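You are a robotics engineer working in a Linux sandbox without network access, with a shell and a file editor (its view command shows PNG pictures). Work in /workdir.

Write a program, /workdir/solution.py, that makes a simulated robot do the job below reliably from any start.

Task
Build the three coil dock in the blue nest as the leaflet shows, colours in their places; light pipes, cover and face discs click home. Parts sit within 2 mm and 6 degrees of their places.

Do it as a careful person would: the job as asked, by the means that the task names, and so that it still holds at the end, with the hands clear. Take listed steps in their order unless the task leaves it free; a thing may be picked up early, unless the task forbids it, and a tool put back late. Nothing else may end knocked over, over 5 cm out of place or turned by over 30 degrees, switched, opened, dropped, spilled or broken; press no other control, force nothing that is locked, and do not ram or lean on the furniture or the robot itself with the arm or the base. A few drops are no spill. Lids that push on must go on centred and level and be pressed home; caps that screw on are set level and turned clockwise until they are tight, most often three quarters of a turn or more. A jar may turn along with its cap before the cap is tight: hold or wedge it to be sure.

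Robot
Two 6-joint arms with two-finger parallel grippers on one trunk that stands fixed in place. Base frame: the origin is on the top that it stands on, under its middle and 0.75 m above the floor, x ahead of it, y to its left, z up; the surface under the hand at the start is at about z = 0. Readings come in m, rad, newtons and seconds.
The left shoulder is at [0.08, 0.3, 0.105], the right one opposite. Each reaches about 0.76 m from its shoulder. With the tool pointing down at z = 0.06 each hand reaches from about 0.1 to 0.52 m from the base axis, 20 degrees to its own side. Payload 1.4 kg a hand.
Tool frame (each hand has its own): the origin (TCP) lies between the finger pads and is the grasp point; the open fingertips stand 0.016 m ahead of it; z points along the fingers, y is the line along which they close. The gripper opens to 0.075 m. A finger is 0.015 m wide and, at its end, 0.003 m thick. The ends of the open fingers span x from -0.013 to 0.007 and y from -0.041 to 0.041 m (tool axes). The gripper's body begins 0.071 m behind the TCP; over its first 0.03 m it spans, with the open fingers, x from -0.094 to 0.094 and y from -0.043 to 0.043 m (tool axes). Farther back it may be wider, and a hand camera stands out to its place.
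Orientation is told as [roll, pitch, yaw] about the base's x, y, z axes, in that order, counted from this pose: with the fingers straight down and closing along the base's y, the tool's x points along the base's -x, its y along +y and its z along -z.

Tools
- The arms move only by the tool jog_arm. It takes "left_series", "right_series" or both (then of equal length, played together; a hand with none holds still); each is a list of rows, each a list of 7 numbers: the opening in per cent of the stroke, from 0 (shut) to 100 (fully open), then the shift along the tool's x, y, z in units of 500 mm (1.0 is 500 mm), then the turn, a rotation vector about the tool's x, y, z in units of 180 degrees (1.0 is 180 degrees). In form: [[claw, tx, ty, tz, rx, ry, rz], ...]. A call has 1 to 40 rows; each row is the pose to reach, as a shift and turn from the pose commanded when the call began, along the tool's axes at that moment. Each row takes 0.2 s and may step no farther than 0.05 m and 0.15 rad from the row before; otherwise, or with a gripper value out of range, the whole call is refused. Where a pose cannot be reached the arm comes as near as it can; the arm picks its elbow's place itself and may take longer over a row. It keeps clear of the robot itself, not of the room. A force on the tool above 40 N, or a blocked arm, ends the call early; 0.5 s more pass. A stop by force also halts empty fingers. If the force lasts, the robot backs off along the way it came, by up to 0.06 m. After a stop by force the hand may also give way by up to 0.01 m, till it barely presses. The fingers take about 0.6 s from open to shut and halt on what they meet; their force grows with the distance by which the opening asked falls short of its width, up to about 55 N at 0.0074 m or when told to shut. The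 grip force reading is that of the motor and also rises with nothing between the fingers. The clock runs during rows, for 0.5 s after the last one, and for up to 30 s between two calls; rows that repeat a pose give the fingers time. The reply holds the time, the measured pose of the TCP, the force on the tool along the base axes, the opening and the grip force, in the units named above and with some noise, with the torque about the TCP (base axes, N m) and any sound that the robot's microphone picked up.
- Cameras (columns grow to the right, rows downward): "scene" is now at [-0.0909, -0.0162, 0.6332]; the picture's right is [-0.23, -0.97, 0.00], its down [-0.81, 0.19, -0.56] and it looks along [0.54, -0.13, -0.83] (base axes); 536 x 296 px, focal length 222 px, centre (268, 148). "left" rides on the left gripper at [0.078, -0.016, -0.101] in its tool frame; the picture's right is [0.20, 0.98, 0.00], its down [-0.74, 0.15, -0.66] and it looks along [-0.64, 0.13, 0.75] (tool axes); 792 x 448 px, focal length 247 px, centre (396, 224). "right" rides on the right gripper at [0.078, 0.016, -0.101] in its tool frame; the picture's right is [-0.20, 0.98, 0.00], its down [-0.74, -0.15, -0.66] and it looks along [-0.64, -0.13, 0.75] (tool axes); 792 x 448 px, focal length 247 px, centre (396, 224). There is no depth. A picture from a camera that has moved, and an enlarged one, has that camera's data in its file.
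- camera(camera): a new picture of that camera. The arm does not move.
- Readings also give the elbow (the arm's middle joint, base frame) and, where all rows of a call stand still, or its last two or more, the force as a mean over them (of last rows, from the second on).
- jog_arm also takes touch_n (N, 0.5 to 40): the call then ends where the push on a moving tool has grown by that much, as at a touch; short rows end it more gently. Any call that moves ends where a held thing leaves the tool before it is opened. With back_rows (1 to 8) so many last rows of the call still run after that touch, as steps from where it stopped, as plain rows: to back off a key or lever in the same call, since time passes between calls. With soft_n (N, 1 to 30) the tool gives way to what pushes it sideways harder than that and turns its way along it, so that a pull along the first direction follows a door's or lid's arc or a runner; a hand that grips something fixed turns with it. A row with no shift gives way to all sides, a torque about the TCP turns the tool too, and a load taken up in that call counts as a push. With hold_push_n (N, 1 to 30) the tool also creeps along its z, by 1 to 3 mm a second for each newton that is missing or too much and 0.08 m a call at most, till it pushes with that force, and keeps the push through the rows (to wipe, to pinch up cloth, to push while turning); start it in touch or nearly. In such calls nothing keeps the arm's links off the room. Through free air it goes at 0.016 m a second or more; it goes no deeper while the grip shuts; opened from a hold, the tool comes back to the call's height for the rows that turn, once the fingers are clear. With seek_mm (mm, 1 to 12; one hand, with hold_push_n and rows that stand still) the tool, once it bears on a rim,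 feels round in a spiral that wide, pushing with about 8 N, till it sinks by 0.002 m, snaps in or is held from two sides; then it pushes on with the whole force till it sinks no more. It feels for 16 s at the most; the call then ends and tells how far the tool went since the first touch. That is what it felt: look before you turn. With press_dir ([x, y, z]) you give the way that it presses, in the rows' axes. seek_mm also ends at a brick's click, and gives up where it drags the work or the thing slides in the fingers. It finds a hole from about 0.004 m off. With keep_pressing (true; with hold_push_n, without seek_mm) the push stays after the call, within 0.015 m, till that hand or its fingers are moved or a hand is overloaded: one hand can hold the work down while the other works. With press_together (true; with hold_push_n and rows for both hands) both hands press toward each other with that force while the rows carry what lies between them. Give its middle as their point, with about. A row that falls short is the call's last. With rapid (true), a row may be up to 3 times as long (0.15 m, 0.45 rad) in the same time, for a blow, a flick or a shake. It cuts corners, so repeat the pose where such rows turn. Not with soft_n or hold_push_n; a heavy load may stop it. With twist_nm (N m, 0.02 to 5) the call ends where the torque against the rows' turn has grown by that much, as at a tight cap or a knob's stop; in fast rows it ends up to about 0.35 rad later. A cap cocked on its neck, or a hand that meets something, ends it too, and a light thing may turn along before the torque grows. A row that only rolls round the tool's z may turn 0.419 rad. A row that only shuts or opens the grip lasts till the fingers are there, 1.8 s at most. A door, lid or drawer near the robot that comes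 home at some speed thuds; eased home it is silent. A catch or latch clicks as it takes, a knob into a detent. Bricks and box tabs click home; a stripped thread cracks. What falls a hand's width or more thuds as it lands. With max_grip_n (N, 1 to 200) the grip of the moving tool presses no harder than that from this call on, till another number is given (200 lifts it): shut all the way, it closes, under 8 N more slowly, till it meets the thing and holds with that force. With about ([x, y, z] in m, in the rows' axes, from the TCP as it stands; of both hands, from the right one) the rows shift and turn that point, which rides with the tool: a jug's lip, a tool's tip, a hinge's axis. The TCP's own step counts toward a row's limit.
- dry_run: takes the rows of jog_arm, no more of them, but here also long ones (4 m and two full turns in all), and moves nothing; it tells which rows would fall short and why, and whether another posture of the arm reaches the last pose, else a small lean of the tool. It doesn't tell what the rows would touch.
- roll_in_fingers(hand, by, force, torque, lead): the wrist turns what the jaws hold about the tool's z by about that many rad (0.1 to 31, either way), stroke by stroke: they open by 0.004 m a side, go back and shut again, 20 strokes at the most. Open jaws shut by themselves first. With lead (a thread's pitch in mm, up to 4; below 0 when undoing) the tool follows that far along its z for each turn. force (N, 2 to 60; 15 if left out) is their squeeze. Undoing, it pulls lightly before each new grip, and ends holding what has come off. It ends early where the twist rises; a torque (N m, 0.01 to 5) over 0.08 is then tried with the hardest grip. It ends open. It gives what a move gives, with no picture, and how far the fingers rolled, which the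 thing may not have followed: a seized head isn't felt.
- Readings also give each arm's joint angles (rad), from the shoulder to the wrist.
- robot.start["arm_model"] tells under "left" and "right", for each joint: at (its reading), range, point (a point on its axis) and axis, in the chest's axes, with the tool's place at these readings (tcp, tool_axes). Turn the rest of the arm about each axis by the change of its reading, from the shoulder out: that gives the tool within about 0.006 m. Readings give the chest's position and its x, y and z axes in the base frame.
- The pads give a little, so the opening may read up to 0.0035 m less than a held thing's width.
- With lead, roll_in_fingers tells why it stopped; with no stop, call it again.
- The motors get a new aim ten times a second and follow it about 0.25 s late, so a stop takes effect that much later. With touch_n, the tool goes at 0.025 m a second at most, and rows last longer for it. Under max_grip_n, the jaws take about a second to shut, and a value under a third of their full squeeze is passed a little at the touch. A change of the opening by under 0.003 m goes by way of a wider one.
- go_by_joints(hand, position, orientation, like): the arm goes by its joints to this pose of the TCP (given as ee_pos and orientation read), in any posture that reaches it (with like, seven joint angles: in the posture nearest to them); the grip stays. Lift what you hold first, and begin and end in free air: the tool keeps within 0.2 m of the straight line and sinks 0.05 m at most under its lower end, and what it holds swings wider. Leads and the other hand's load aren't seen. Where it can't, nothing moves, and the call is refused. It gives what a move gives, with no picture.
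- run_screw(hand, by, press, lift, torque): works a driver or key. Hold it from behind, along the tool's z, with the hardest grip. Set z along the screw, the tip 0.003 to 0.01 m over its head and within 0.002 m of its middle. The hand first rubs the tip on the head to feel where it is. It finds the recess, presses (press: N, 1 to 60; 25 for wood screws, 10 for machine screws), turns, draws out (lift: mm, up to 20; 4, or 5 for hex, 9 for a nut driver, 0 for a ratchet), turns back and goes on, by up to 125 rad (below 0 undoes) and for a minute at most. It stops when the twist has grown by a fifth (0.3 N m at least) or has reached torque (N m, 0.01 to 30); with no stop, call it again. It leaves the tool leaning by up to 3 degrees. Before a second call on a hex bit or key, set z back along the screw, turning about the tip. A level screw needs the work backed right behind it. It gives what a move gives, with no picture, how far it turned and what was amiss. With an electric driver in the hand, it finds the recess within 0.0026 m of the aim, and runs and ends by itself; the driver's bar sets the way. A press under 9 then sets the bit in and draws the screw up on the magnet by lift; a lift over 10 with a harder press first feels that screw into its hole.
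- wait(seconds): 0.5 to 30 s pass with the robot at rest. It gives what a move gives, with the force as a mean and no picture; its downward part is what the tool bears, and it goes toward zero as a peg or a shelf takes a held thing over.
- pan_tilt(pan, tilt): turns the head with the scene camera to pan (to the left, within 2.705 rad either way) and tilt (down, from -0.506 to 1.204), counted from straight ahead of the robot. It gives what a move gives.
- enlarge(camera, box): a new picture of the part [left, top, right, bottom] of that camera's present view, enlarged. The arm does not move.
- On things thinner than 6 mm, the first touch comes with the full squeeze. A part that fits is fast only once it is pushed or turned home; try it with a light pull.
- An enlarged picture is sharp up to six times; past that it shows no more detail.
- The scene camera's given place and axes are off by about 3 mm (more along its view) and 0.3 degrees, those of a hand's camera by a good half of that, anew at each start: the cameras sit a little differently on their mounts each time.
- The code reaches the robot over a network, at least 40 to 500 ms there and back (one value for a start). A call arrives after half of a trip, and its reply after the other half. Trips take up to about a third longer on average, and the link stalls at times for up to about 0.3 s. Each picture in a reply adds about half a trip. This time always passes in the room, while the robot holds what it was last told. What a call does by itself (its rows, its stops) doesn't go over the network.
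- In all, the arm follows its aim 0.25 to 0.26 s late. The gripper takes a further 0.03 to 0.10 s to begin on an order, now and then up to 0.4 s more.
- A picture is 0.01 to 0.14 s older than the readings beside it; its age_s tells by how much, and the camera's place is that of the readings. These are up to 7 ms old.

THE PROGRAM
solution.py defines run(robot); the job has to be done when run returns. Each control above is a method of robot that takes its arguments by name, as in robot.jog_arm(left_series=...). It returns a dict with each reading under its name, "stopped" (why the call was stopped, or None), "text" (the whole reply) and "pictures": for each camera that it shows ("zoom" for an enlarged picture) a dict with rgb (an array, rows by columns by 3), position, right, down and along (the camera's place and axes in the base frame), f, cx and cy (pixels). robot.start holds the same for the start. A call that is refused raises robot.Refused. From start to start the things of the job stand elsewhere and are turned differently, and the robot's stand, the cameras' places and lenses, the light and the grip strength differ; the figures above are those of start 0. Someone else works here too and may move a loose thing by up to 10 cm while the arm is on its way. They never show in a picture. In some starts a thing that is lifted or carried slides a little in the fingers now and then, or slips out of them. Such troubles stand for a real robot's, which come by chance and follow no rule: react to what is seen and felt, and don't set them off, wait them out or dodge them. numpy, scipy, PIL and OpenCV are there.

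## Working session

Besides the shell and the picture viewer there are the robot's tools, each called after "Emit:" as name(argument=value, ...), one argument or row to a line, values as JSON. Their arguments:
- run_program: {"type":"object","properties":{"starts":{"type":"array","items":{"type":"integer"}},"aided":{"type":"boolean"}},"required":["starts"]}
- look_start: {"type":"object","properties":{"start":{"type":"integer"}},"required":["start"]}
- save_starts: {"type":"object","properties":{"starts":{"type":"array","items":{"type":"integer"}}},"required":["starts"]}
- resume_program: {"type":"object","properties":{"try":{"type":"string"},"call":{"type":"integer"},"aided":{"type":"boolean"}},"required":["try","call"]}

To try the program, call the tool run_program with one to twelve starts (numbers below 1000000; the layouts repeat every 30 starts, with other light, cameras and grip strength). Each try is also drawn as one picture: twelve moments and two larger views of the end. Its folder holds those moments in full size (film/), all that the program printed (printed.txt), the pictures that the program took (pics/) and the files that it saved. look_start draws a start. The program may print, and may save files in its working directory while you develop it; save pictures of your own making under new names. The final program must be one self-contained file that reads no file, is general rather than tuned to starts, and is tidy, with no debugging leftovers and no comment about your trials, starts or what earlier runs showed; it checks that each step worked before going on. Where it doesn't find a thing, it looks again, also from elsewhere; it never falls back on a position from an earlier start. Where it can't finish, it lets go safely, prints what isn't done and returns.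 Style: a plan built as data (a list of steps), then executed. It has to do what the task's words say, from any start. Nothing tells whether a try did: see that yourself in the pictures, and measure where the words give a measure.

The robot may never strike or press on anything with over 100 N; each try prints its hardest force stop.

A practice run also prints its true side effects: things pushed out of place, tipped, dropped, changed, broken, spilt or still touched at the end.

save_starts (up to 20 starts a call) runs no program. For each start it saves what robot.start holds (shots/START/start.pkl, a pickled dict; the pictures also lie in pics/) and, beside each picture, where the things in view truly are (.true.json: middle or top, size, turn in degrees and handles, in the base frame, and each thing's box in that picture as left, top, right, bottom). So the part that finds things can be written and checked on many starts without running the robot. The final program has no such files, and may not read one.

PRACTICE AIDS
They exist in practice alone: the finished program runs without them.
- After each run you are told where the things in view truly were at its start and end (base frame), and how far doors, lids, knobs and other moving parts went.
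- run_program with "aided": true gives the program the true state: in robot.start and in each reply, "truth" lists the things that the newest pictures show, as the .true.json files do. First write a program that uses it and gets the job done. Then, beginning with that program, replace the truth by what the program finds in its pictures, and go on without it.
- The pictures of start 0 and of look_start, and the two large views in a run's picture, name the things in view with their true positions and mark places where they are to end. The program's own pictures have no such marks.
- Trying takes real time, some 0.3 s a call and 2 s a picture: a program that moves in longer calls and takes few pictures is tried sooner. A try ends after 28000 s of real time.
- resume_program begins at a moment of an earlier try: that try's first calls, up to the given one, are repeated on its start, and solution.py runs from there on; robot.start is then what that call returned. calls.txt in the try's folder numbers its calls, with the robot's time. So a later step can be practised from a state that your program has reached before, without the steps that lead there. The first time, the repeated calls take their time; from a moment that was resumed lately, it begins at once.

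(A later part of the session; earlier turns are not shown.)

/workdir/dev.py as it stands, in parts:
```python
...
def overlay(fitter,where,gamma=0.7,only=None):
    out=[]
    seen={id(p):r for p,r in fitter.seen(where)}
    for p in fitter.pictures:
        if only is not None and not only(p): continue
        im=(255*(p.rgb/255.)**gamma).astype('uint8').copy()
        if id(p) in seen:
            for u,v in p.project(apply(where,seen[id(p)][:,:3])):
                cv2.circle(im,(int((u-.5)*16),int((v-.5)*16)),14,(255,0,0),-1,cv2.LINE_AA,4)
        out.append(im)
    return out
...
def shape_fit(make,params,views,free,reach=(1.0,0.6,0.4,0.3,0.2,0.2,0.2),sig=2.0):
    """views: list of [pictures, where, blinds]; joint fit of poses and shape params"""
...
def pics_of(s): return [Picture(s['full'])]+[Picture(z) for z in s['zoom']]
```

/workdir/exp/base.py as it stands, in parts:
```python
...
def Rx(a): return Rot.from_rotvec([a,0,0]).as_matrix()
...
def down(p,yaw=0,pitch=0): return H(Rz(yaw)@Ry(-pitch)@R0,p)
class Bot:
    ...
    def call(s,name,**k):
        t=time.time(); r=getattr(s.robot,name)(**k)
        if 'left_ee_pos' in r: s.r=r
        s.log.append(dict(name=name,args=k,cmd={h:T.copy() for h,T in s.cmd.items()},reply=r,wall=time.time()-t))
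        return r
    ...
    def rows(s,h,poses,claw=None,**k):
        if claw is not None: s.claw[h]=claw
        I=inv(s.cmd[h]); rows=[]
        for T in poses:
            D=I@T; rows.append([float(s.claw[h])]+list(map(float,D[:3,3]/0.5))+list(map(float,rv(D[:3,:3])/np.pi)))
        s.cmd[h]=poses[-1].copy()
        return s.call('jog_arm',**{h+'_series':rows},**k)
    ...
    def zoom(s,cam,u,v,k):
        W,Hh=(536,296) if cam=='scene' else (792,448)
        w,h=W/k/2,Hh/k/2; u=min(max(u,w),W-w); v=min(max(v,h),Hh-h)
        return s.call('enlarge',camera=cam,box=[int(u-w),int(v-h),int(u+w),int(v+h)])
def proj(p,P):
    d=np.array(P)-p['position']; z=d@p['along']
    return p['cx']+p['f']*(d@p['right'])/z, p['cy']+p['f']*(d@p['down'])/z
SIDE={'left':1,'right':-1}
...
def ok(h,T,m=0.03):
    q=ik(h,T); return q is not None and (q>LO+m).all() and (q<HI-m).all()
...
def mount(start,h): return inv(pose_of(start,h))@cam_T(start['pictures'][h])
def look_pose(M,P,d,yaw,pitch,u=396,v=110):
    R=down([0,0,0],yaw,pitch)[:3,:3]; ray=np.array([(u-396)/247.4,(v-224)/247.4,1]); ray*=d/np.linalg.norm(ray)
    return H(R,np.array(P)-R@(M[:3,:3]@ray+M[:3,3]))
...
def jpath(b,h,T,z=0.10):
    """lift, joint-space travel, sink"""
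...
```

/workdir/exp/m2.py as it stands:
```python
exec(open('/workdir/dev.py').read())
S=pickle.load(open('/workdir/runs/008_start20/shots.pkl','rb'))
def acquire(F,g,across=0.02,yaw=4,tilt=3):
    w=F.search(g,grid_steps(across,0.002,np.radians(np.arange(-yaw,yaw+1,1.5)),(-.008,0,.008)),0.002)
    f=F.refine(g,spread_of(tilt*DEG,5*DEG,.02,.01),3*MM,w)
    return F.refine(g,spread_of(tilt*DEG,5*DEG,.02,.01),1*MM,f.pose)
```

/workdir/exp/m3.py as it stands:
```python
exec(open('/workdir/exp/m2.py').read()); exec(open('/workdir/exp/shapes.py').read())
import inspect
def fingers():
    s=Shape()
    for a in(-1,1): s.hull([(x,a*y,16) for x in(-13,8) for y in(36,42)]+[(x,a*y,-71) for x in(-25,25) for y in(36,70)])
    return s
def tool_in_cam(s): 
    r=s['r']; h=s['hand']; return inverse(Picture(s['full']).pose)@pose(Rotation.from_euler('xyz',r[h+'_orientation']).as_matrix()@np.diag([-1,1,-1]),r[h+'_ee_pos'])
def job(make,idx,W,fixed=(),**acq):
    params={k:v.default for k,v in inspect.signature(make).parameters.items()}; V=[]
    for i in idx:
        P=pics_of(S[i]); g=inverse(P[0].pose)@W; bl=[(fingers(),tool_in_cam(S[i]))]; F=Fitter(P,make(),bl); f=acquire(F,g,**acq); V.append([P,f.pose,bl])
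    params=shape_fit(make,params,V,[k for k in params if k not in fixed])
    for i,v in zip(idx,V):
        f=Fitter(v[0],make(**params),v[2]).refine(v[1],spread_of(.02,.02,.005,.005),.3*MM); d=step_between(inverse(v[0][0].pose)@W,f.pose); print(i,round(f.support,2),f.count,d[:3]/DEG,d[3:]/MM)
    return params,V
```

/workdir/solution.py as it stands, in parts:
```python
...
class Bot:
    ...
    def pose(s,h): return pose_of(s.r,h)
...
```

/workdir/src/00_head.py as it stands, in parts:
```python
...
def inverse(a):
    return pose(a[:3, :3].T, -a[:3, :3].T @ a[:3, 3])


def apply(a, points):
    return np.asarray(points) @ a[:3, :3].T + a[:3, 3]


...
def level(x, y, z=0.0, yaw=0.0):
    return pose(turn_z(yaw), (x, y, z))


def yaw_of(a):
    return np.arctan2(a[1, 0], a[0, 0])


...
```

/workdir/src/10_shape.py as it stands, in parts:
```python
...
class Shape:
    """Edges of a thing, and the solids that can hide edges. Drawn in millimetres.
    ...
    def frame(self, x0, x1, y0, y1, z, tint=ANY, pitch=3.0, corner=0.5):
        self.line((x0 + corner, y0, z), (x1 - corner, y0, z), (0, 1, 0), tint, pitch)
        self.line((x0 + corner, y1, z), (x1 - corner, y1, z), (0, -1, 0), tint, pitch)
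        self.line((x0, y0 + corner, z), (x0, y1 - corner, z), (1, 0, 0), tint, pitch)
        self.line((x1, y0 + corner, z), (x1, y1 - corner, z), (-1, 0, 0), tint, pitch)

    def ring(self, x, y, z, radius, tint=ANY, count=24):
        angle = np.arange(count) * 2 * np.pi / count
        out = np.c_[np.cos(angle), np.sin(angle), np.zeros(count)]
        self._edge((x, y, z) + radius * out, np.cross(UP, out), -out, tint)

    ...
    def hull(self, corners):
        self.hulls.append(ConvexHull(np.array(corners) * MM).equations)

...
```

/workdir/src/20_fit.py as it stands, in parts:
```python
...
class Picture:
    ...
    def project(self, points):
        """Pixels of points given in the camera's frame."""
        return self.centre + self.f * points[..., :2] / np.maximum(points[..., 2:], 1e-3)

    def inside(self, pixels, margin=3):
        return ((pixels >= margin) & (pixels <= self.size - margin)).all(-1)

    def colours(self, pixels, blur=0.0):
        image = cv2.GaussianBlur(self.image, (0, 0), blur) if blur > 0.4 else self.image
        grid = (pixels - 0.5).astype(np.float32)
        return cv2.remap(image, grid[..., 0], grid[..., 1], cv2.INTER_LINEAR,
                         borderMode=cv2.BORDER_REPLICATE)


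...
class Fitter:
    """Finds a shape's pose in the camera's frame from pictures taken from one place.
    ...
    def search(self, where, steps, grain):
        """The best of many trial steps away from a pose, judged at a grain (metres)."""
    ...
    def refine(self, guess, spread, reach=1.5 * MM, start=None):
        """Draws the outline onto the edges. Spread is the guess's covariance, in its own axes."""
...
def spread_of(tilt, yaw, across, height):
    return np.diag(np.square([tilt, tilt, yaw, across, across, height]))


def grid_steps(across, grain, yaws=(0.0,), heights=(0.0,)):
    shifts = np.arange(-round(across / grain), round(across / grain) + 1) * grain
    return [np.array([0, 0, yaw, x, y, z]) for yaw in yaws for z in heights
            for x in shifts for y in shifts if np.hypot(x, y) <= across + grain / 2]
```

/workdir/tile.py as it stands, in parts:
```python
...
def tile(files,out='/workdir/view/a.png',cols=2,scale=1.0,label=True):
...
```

View /workdir/view/a.png

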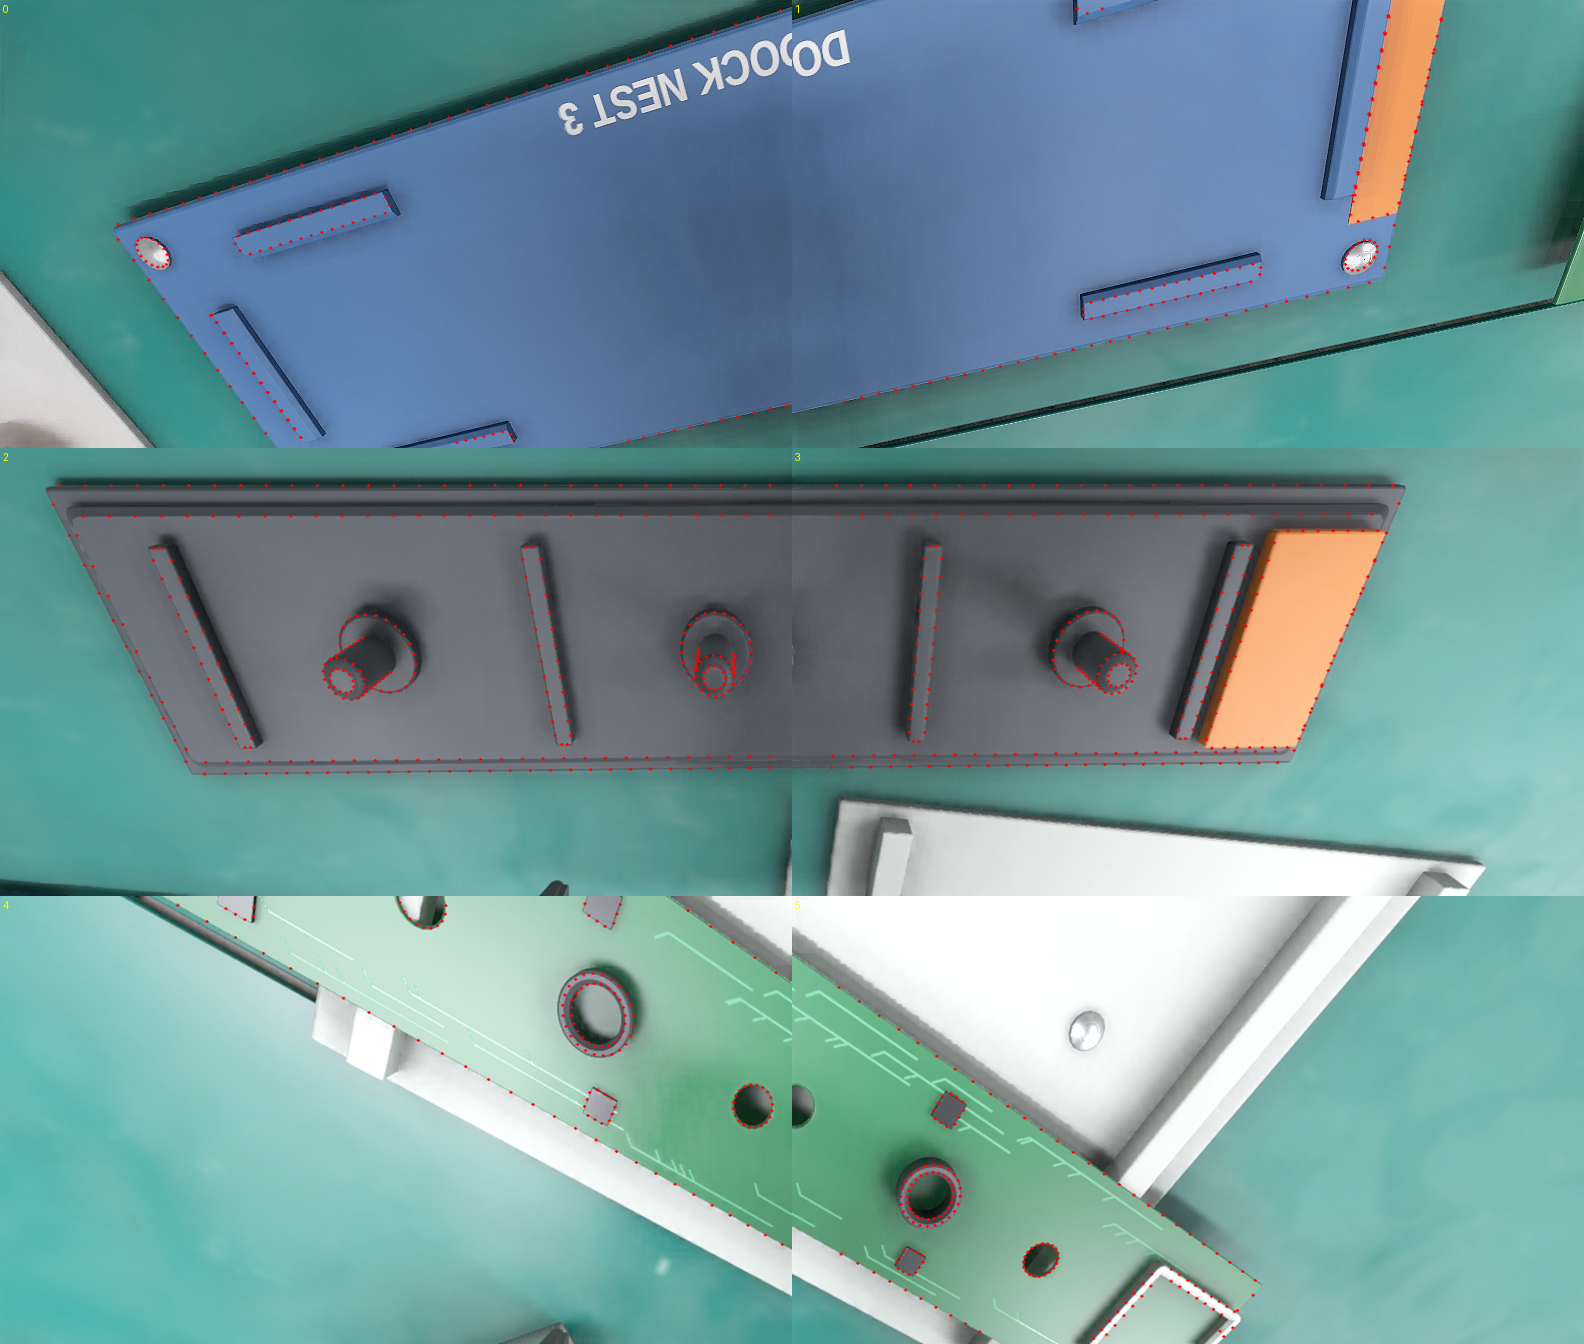

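```bash
cd /workdir
cat > exp/e3.py <<'E'
def run(robot):
    b=Bot(robot); M={h:mount(robot.start,h) for h in SIDE}; shots=[]; rng=np.random.default_rng(1)
    T=robot.start['truth']; T=T['things'] if isinstance(T,dict) else T
    ny=[t for t in T if 'red' in t['name']][0]['centre'][1]+0.255
    N=np.array([0.30,ny,0.008])
    def snap(h,name,zooms=True):
        a=b.call('camera',camera=h)['pictures'][h]; Z=[]
        if zooms:
          for dy in (-0.11,0.11):
            u,v=proj(a,N+[0,dy,0])
            if 0<u<792 and -20<v<330: Z.append(b.zoom(h,u,v,2.5)['pictures']['zoom'])
        shots.append(dict(name=name,hand=h,full=a,zoom=Z,r={k:v for k,v in b.r.items() if k!='pictures'},cmd=b.cmd[h].copy(),N=N))
    park={'left':down([0.27,0.42,0.11],0.5),'right':down([0.27,-0.33,0.11])}
    for h in SIDE: jpath(b,h,park[h])
    b.call('pan_tilt',pan=float(np.arctan2(ny,0.39)),tilt=1.0)
    a=b.call('camera',camera='scene')['pictures']['scene']
    shots.append(dict(name='scene',hand='scene',full=a,N=N,zoom=[b.zoom('scene',*proj(a,N+[0,dy,0]),6)['pictures']['zoom'] for dy in(-.08,.08)]))
    for h in SIDE:
        s=SIDE[h]
        for c in (100,50,0,100):
            b.rows(h,[b.cmd[h]]*5,claw=c); snap(h,'finger',False); shots[-1]['zoom']=[b.zoom(h,396,224,2.2)['pictures']['zoom']]
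        n=0
        for it in range(3000):
            P=N+[0,rng.uniform(-.1,.1),0]; az=np.arctan2(P[1]-0.3*s,P[0]-0.06)
            T=look_pose(M[h],P,rng.uniform(.17,.25),az+rng.uniform(-1.7,1.7),rng.uniform(-.25,.45),rng.uniform(300,500),rng.uniform(70,160))
            T[:3,:3]=T[:3,:3]@Rx(rng.uniform(-.15,.15))
            if not ok(h,T,0.08) or T[2,3]<0.08 or T[0,3]>0.43 or T[0,3]<0.2 or s*T[1,3]<-0.13: continue
            jpath(b,h,T); snap(h,'pose'); n+=1
            if n==16: break
        for it in range(3000):
            P=N+[0,s*0.1,0]; T=look_pose(M[h],P,0.19,-s*0.7,rng.uniform(0,.3),396,130)
            if ok(h,T,0.15): break
        jpath(b,h,T); snap(h,'step')
        for ax in range(3):
            for d in (0.004,0.004,-0.004,-0.004):
                T=b.cmd[h].copy(); T[ax,3]+=d; b.rows(h,[T,T]); snap(h,'step')
        jpath(b,h,park[h])
    pickle.dump(shots,open('shots.pkl','wb'))
E
cat exp/base.py exp/e3.py > solution.py
python3 - <<'E'
exec(open('/workdir/dev.py').read())
o=[]
for i,ny in ((0,0),(9,.25),(14,-.15),(23,.05)):
    s=pickle.load(open(f'/workdir/shots/{i}/start.pkl','rb')); p=Picture(s['pictures']['scene'])
    X,Y=np.meshgrid(np.arange(1.0,-.25,-.0025),np.arange(1.0,-.9,-.0025),indexing='ij'); px=p.project(apply(inverse(p.pose),np.stack([X,Y,0*X],-1)))
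    im=(p.colours(px)*p.inside(px,0)[...,None]).astype('uint8')
    for x in np.arange(-.2,1,.2):
        for y in np.arange(-.8,1,.2):
            u,v=int((1-y)/.0025),int((1-x)/.0025); cv2.drawMarker(im,(u,v),(255,255,0),0,6)
            if abs(x+.2)<.01: cv2.putText(im,'%.1f'%y,(u-8,v-6),0,.35,(255,255,0))
        cv2.putText(im,'%.1f'%x,(3,v),0,.35,(255,255,0))
    o.append(im)
tile(o)
E
```

```text
(no output)
```

View /workdir/view/a.png

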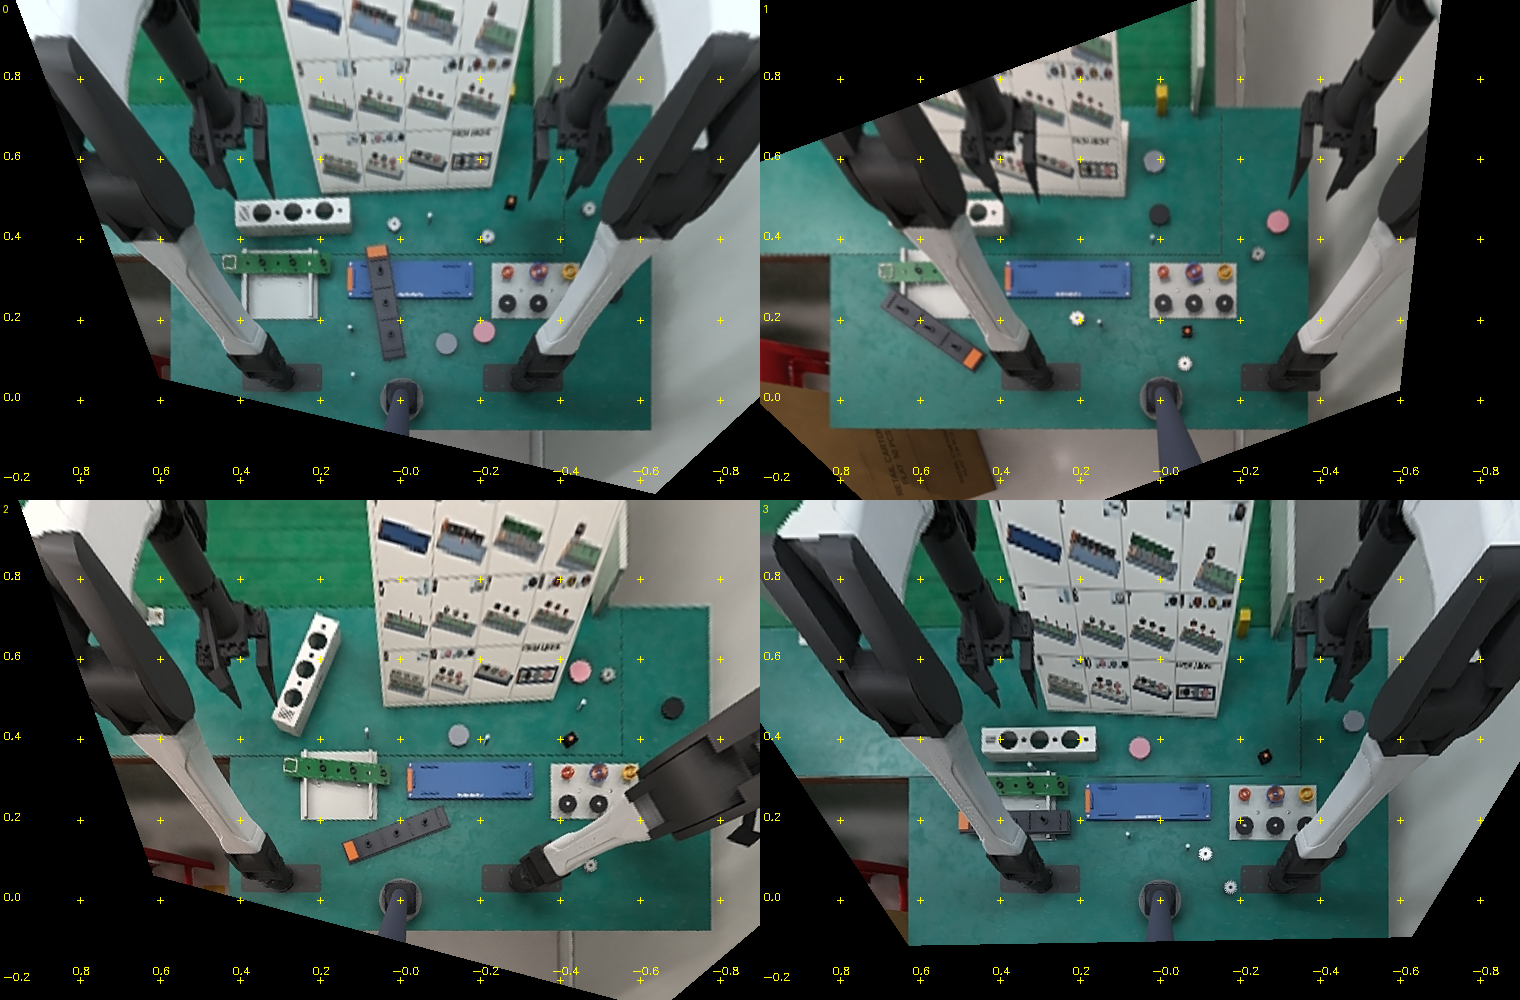

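Emit:
run_program(
  starts=[20,2,27],
  aided=true,
)

```text
start 20: the program ran to its end; ended at 270 s after 254 calls; force stops 0; side effects: none; picture: runs/009_start20/film.png
truly, at the start (base frame, m): dock floor middle [0.17, 0.138, 0.016], turned -83.0 degrees; green circuit board middle [0.335, 0.255, 0.018], turned -90.0 degrees; small fan middle [0.508, -0.383, 0.007], turned -130.0 degrees; finned heat sink middle [0.389, -0.537, 0.005], turned 168.0 degrees; ferrite disc middle [0.237, -0.305, 0.016], turned -90.0 degrees; blue rimmed coil middle [0.313, -0.38, 0.017], turned -90.0 degrees; finned heat sink middle [0.178, -0.171, 0.005], turned 132.0 degrees; ferrite disc middle [0.237, -0.38, 0.016], turned -90.0 degrees; yellow rimmed coil middle [0.313, -0.455, 0.017], turned -90.0 degrees; finned heat sink middle [0.523, -0.298, 0.005], turned 124.0 degrees; red rimmed coil middle [0.313, -0.305, 0.017], turned -90.0 degrees; light pipe middle [0.416, -0.028, 0.012], turned -27.0 degrees; light pipe middle [0.389, -0.147, 0.012], turned 130.0 degrees; light pipe middle [0.466, -0.373, 0.012], turned -119.0 degrees; white dock cover middle [0.526, 0.318, 0.017], turned 50.0 degrees; black face disc middle [0.23, -0.582, 0.005], turned -164.0 degrees
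truly, at the end (base frame, m): dock floor middle [0.17, 0.138, 0.016], turned -83.0 degrees; green circuit board middle [0.335, 0.255, 0.018], turned -90.0 degrees; small fan middle [0.508, -0.383, 0.007], turned -130.0 degrees; finned heat sink middle [0.389, -0.537, 0.005], turned 168.0 degrees; ferrite disc middle [0.237, -0.305, 0.016], turned -90.0 degrees; blue rimmed coil middle [0.313, -0.38, 0.017], turned -90.0 degrees; finned heat sink middle [0.178, -0.171, 0.005], turned 132.0 degrees; ferrite disc middle [0.237, -0.38, 0.016], turned -90.0 degrees; yellow rimmed coil middle [0.313, -0.455, 0.017], turned -90.0 degrees; finned heat sink middle [0.523, -0.298, 0.005], turned 124.0 degrees; ferrite disc middle [0.237, -0.455, 0.016], turned -90.0 degrees; red rimmed coil middle [0.313, -0.305, 0.017], turned -90.0 degrees; light pipe middle [0.416, -0.028, 0.012], turned -27.0 degrees; light pipe middle [0.389, -0.147, 0.012], turned 130.0 degrees; light pipe middle [0.466, -0.373, 0.012], turned -119.0 degrees; white dock cover middle [0.526, 0.318, 0.017], turned 50.0 degrees

start 2: the program ran to its end; ended at 326 s after 251 calls; force stops 0; side effects: none; picture: runs/009_start2/film.png
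truly, at the start (base frame, m): dock floor middle [0.189, 0.357, 0.027], turned 73.0 degrees; green circuit board middle [0.316, 0.407, 0.018], turned -91.0 degrees; small fan middle [0.518, -0.355, 0.007], turned -173.0 degrees; finned heat sink middle [0.522, -0.214, 0.005], turned -32.0 degrees; ferrite disc middle [0.237, -0.155, 0.016], turned -90.0 degrees; blue rimmed coil middle [0.313, -0.23, 0.017], turned -90.0 degrees; finned heat sink middle [0.471, 0.048, 0.005], turned 113.0 degrees; ferrite disc middle [0.237, -0.23, 0.016], turned -90.0 degrees; yellow rimmed coil middle [0.313, -0.305, 0.017], turned -90.0 degrees; finned heat sink middle [0.39, 0.108, 0.005], turned 7.0 degrees; ferrite disc middle [0.237, -0.305, 0.016], turned -90.0 degrees; red rimmed coil middle [0.313, -0.155, 0.017], turned -90.0 degrees; white dock cover middle [0.5, 0.494, 0.017], turned -91.0 degrees; black face disc middle [0.432, -0.08, 0.005], turned 21.0 degrees; grey face disc middle [0.151, -0.203, 0.005], turned 32.0 degrees; pink face disc middle [0.408, -0.462, 0.005], turned 160.0 degrees
truly, at the end (base frame, m): dock floor middle [0.189, 0.357, 0.027], turned 73.0 degrees; green circuit board middle [0.316, 0.407, 0.018], turned -91.0 degrees; small fan middle [0.518, -0.355, 0.007], turned -173.0 degrees; finned heat sink middle [0.522, -0.214, 0.005], turned -32.0 degrees; ferrite disc middle [0.237, -0.155, 0.016], turned -90.0 degrees; blue rimmed coil middle [0.313, -0.23, 0.017], turned -90.0 degrees; finned heat sink middle [0.471, 0.048, 0.005], turned 113.0 degrees; ferrite disc middle [0.237, -0.23, 0.016], turned -90.0 degrees; yellow rimmed coil middle [0.313, -0.305, 0.017], turned -90.0 degrees; finned heat sink middle [0.39, 0.108, 0.005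], turned 7.0 degrees; ferrite disc middle [0.237, -0.305, 0.016], turned -90.0 degrees; red rimmed coil middle [0.313, -0.155, 0.017], turned -90.0 degrees; light pipe middle [0.147, 0.062, 0.012], turned 85.0 degrees; light pipe middle [0.202, 0.16, 0.012], turned -119.0 degrees; light pipe middle [0.204, -0.094, 0.012], turned -13.0 degrees; white dock cover middle [0.5, 0.494, 0.017], turned -91.0 degrees

start 27: the program ran to its end; ended at 325 s after 256 calls; force stops 0; side effects: none; picture: runs/009_start27/film.png
truly, at the start (base frame, m): dock floor middle [0.261, 0.377, 0.03], turned 87.0 degrees; green circuit board middle [0.335, 0.355, 0.018], turned -90.0 degrees; small fan middle [0.181, -0.15, 0.007], turned -156.0 degrees; finned heat sink middle [0.176, -0.036, 0.005], turned 33.0 degrees; ferrite disc middle [0.237, -0.205, 0.016], turned -90.0 degrees; blue rimmed coil middle [0.313, -0.28, 0.017], turned -90.0 degrees; finned heat sink middle [0.401, -0.051, 0.005], turned 138.0 degrees; ferrite disc middle [0.237, -0.28, 0.016], turned -90.0 degrees; yellow rimmed coil middle [0.313, -0.355, 0.017], turned -90.0 degrees; finned heat sink middle [0.407, -0.428, 0.005], turned -123.0 degrees; ferrite disc middle [0.237, -0.355, 0.016], turned -90.0 degrees; red rimmed coil middle [0.313, -0.205, 0.017], turned -90.0 degrees; light pipe middle [0.389, -0.171, 0.012], turned 102.0 degrees; light pipe middle [0.451, -0.082, 0.012], turned 175.0 degrees; white dock cover middle [0.453, 0.387, 0.017], turned -86.0 degrees; black face disc middle [0.478, -0.269, 0.005], turned 64.0 degrees
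truly, at the end (base frame, m): dock floor middle [0.261, 0.377, 0.03], turned 87.0 degrees; green circuit board middle [0.335, 0.355, 0.018], turned -90.0 degrees; small fan middle [0.181, -0.15, 0.007], turned -156.0 degrees; finned heat sink middle [0.176, -0.036, 0.005], turned 33.0 degrees; ferrite disc middle [0.237, -0.205, 0.016], turned -90.0 degrees; blue rimmed coil middle [0.313, -0.28, 0.017], turned -90.0 degrees; finned heat sink middle [0.401, -0.051, 0.005], turned 138.0 degrees; ferrite disc middle [0.237, -0.28, 0.016], turned -90.0 degrees; yellow rimmed coil middle [0.313, -0.355, 0.017], turned -90.0 degrees; finned heat sink middle [0.407, -0.428, 0.005], turned -123.0 degrees; ferrite disc middle [0.237, -0.355, 0.016], turned -90.0 degrees; red rimmed coil middle [0.313, -0.205, 0.017], turned -90.0 degrees; light pipe middle [0.389, -0.171, 0.012], turned 102.0 degrees; light pipe middle [0.451, -0.082, 0.012], turned 175.0 degrees; white dock cover middle [0.453, 0.387, 0.017], turned -86.0 degrees; black face disc middle [0.478, -0.269, 0.005], turned 64.0 degrees
```

```bash
cd /workdir; ls -d runs/* | tail -3
```

```text
runs/009_start2
runs/009_start20
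runs/009_start27
```

```bash
cd /workdir; for d in runs/009*; do stat -c '%y %n' $d/solution.py $d/shots.pkl; done | cut -c12-19,36-
cat > exp/m4.py <<'E'
exec(open('/workdir/exp/m3.py').read())
def nest(L=156,W=45.5,h=8,ox0=-156,ox1=-144.5,oy=28.6,sx=149,sy=37.5,sr=3.7,r0=78.3,r1=122.5,rm=31.3,ro=35.6,rh=13,em=137.3,eo=141.6,ey=20):
    s=Shape(); s.frame(-L,L,-W,W,h,BLUE,pitch=5); s.box(-L,L,-W,W,0,h)
    s.frame(ox0,ox1,-oy,oy,h,ORANGE)
    for a in(-1,1):
        s.frame(*sorted((a*em,a*eo)),-ey,ey,rh); s.box(*sorted((a*em,a*eo)),-ey,ey,h,rh)
        for b in(-1,1):
            s.ring(a*sx,b*sy,h+0.3,sr,PALE,16)
            s.frame(*sorted((a*r0,a*r1)),*sorted((b*rm,b*ro)),rh); s.box(*sorted((a*r0,a*r1)),*sorted((b*rm,b*ro)),h,rh)
    return s
E
python3 - <<'E'
exec(open('/workdir/exp/m4.py').read())
V=[]
for st in (20,2,27):
    S=pickle.load(open(f'/workdir/runs/009_start{st}/shots.pkl','rb')); s=S[0]; P=pics_of(s); N=s['N']
    W=level(N[0],N[1]-0.025,0,-90*DEG); g=inverse(P[0].pose)@W; F=Fitter(P,nest())
    w=F.search(g,grid_steps(.02,.002,np.radians([-1,0,1])),.002)
    for sp in (spread_of(.3*DEG,2*DEG,.02,.002),spread_of(.3*DEG,2*DEG,.02,.02)):
        f=F.refine(g,sp,2*MM,w); X=P[0].pose@f.pose; print(st,N,f.support,X[:3,3]*1000,yaw_of(X)/DEG,X[:3,2])
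o=overlay(F,f.pose)[:2]
o+=[S[i]['zoom'][0]['rgb'] for i in (1,2,3)]+[S[3]['full']['rgb']]
o=[(255*(a/255)**.6).astype('uint8') for a in o]
print([(S[i]['r']['left_gripper_width'],{k:S[i]['zoom'][0][k] for k in('f','cx','cy')}) for i in (1,2,3,4)])
tile(o)
E
```

```text
14:43:05 runs/009_start2/solution.py
14:48:26 runs/009_start2/shots.pkl
14:43:05 runs/009_start20/solution.py
14:48:05 runs/009_start20/shots.pkl
14:43:06 runs/009_start27/solution.py
14:48:18 runs/009_start27/shots.pkl
20 [ 0.3   -0.05   0.008] 0.8978508833326151 [305.314 -76.837  -3.243] -90.09331761938948 [0.007 0.002 1.   ]
20 [ 0.3   -0.05   0.008] 0.8947315221331754 [305.676 -76.85   -3.833] -90.12413822607938 [0.007 0.002 1.   ]
2 [0.3   0.1   0.008] 0.8829970308950634 [298.294  78.331  -2.862] -89.93543981495584 [ 0.007 -0.     1.   ]
2 [0.3   0.1   0.008] 0.8825253649439591 [298.659  78.405  -3.446] -89.90847735356867 [ 0.006 -0.001  1.   ]
27 [0.3   0.05  0.008] 0.8697578737385562 [309.833  32.536  -0.722] -89.79076236336495 [ 0.003 -0.001  1.   ]
27 [0.3   0.05  0.008] 0.8693781460934658 [309.929  32.541  -0.869] -89.7841000770658 [ 0.003 -0.001  1.   ]
[(0.075, {'f': 544.3, 'cx': 396.0, 'cy': 225.1}), (0.0383, {'f': 544.3, 'cx': 396.0, 'cy': 225.1}), (0.0, {'f': 544.3, 'cx': 396.0, 'cy': 225.1}), (0.0749, {'f': 544.3, 'cx': 396.0, 'cy': 225.1})]
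```

View /workdir/view/a.png

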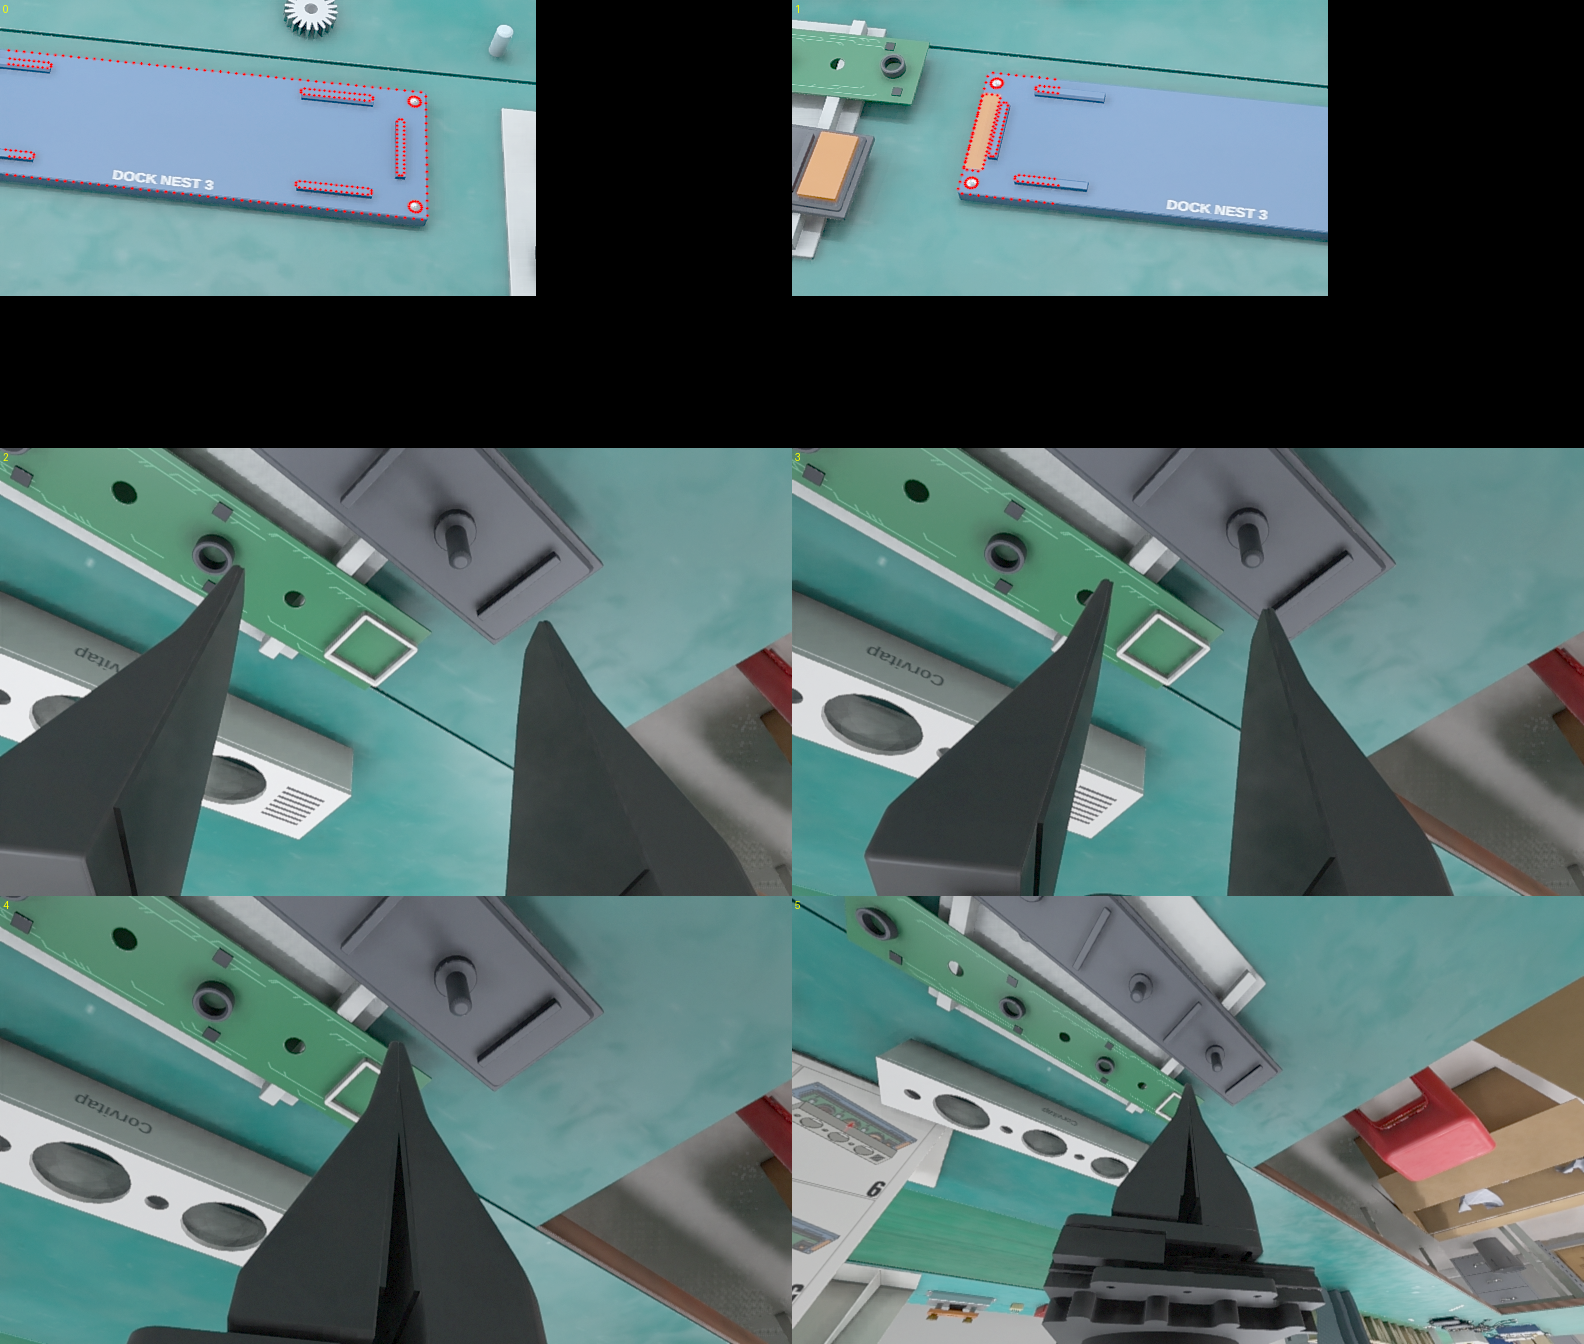

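```bash
cd /workdir; python3 - <<'E'
exec(open('/workdir/exp/m4.py').read())
S=pickle.load(open(f'/workdir/runs/009_start27/shots.pkl','rb'))
def ray(i,uv,full=False):
    p=Picture(S[i]['full'] if full else S[i]['zoom'][0]); C=inverse(tool_in_cam(S[i])); return C[:3,3]*1000,C[:3,:3]@np.r_[(np.array(uv)-p.centre)/p.f,1]
def ony(i,uv,y,full=False):
    o,d=ray(i,uv,full); return (o+d*(y-o[1])/d[1]).round(1)
for uv in [(543,173),(527,197),(522,230),(507,448),(560,200),(585,255),(660,448),(640,425)]: print('R',uv,ony(1,uv,37.5))
for uv in [(243,120),(244,150),(180,448),(225,150),(117,362),(135,448)]: print('L',uv,ony(1,uv,-37.5))
def tri(a,b,i=2,j=3,s=-1,full=False):
    (o1,d1),(o2,d2)=ray(i,a,full),ray(j,b,full); w=lambda k:S[k]['r']['left_gripper_width']*500*s
    o1=o1-[0,w(i),0];o2=o2-[0,w(j),0]; t=np.linalg.lstsq(np.c_[d1,-d2],o2-o1,rcond=None)[0]; return (o1+t[0]*d1).round(1),(o2+t[1]*d2).round(1)
print(tri((235,119),(390,146),1,3)); print(tri((97,355),(242,370))); print(tri((74,405),(230,428))); print(tri((185,185),(365,215),1,3));print(tri((86,410),(228,424),1,2))
print(tri((552,175),(404,147),1,3,1),tri((595,247),(427,218),1,3,1),tri((735,400),(533,370),1,3,1))
E
cat > exp/cal1.py <<'E'
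exec(open('/workdir/exp/m4.py').read())
import multiprocessing as mp
def fingers():
    s=Shape()
    for a in(-1,1): s.hull([(x,a*y,16) for x in(-13,8) for y in(36,42)]+[(x,a*y,-55) for x in(-25,25) for y in(36,70)])
    s.box(-40,35,-70,70,-100,-60)
    return s
def one(a):
    s=a; P=pics_of(s); N=s['N']; W=level(N[0],N[1]-0.025,0,-90*DEG); g=inverse(P[0].pose)@W; bl=[(fingers(),tool_in_cam(s))]
    F=Fitter(P,nest(),bl); best=None
    for it in range(2):
        w=Fitter(P[:1],nest(),bl).search(g,grid_steps(.032,.004,np.radians(np.arange(-4,4.1,2)),(-.016,-.008,0,.008,.016)),.004) if it==0 else f.pose
        f=Fitter(P[:1],nest(),bl).refine(g,spread_of(3*DEG,5*DEG,.02,.02),(6,4)[it]*MM,w)
    f=F.refine(g,spread_of(3*DEG,5*DEG,.02,.02),1.5*MM,f.pose)
    return f
if __name__=='__main__':
  out={}
  for st in (20,2,27):
    S=[s for s in pickle.load(open(f'/workdir/runs/009_start{st}/shots.pkl','rb')) if s['name'] in('pose','step')]
    with mp.Pool(2) as p: R=p.map(one,S)
    print(st,np.array([f.support for f in R]).round(2)); out[st]=[tuple(f) for f in R]
  pickle.dump(out,open('/workdir/exp/cal1.pkl','wb'))
E
time OMP_NUM_THREADS=1 python3 exp/cal1.py
```

```text
R (543, 173) [ 4.5 37.5 13.3]
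R (527, 197) [-5.7 37.5 16.1]
R (522, 230) [-12.6  37.5  10. ]
R (507, 448) [-46.1  37.5 -35.5]
R (560, 200) [ 7.2 37.5 -1.3]
R (585, 255) [  8.7  37.5 -21.4]
R (660, 448) [  9.2  37.5 -62.8]
R (640, 425) [  6.7  37.5 -57.8]
L (243, 120) [  9.4 -37.5   5.7]
L (244, 150) [ -0.1 -37.5   7.8]
L (180, 448) [-34.  -37.5 -49.2]
L (225, 150) [ 12.7 -37.5 -11.3]
L (117, 362) [ 18.3 -37.5 -64.5]
L (135, 448) [ -2.4 -37.5 -64.8]
(array([ 5.5, -3. , 11.8]), array([ 5.4, -3. , 11.8]))
(array([  9.3, -24.3, -58.3]), array([  9.4, -24.3, -58.1]))
(array([  9.6, -24. , -65.8]), array([  9.2, -24.1, -66.6]))
(array([  3.1,  -7.8, -12.4]), array([  2.7,  -7.8, -12.7]))
(array([  5. ,  -5.8, -63.8]), array([  5. ,  -5.8, -63.8]))
(array([ 7.9, -0.2,  7.8]), array([ 8.2, -0.2,  8. ])) (array([  6.9,   4.6, -16.1]), array([  7.2,   4.6, -15.8])) (array([  5.4,  21.6, -50.1]), array([  5.9,  21.6, -49.5]))
20 [0.86 0.82 0.76 0.75 0.78 0.66 0.7  0.74 0.78 0.77 0.8  0.81 0.74 0.88 0.82 0.79 0.67 0.66 0.67 0.67 0.69 0.68 0.67 0.68 0.59 0.68 0.61 0.6  0.67 0.89 0.83 0.87 0.89 0.82 0.75 0.85 0.92 0.9  0.83
 0.92 0.92 0.92 0.92 0.85 0.82 0.85 0.84 0.85 0.84 0.84 0.84 0.85 0.85 0.84 0.84 0.85 0.85 0.84]
2 [0.87 0.86 0.85 0.85 0.84 0.87 0.77 0.79 0.83 0.85 0.89 0.75 0.9  0.85 0.88 0.9  0.72 0.73 0.73 0.73 0.72 0.72 0.72 0.72 0.73 0.73 0.74 0.73 0.73 0.92 0.87 0.83 0.85 0.93 0.82 0.9  0.82 0.82 0.79
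 0.85 0.88 0.83 0.81 0.72 0.9  0.82 0.81 0.81 0.76 0.82 0.81 0.81 0.81 0.81 0.81 0.82 0.81 0.81]
27 [0.8  0.84 0.82 0.83 0.86 0.79 0.81 0.79 0.8  0.81 0.74 0.78 0.78 0.84 0.81 0.55 0.73 0.73 0.72 0.73 0.72 0.71 0.71 0.72 0.72 0.72 0.73 0.73 0.72 0.87 0.85 0.84 0.89 0.89 0.84 0.8  0.86 0.9  0.82
 0.91 0.91 0.84 0.82 0.84 0.82 0.84 0.84 0.85 0.84 0.84 0.85 0.85 0.84 0.85 0.84 0.84 0.85 0.85]
real	0m38.436s
user	1m5.882s
sys	0m3.930s
```

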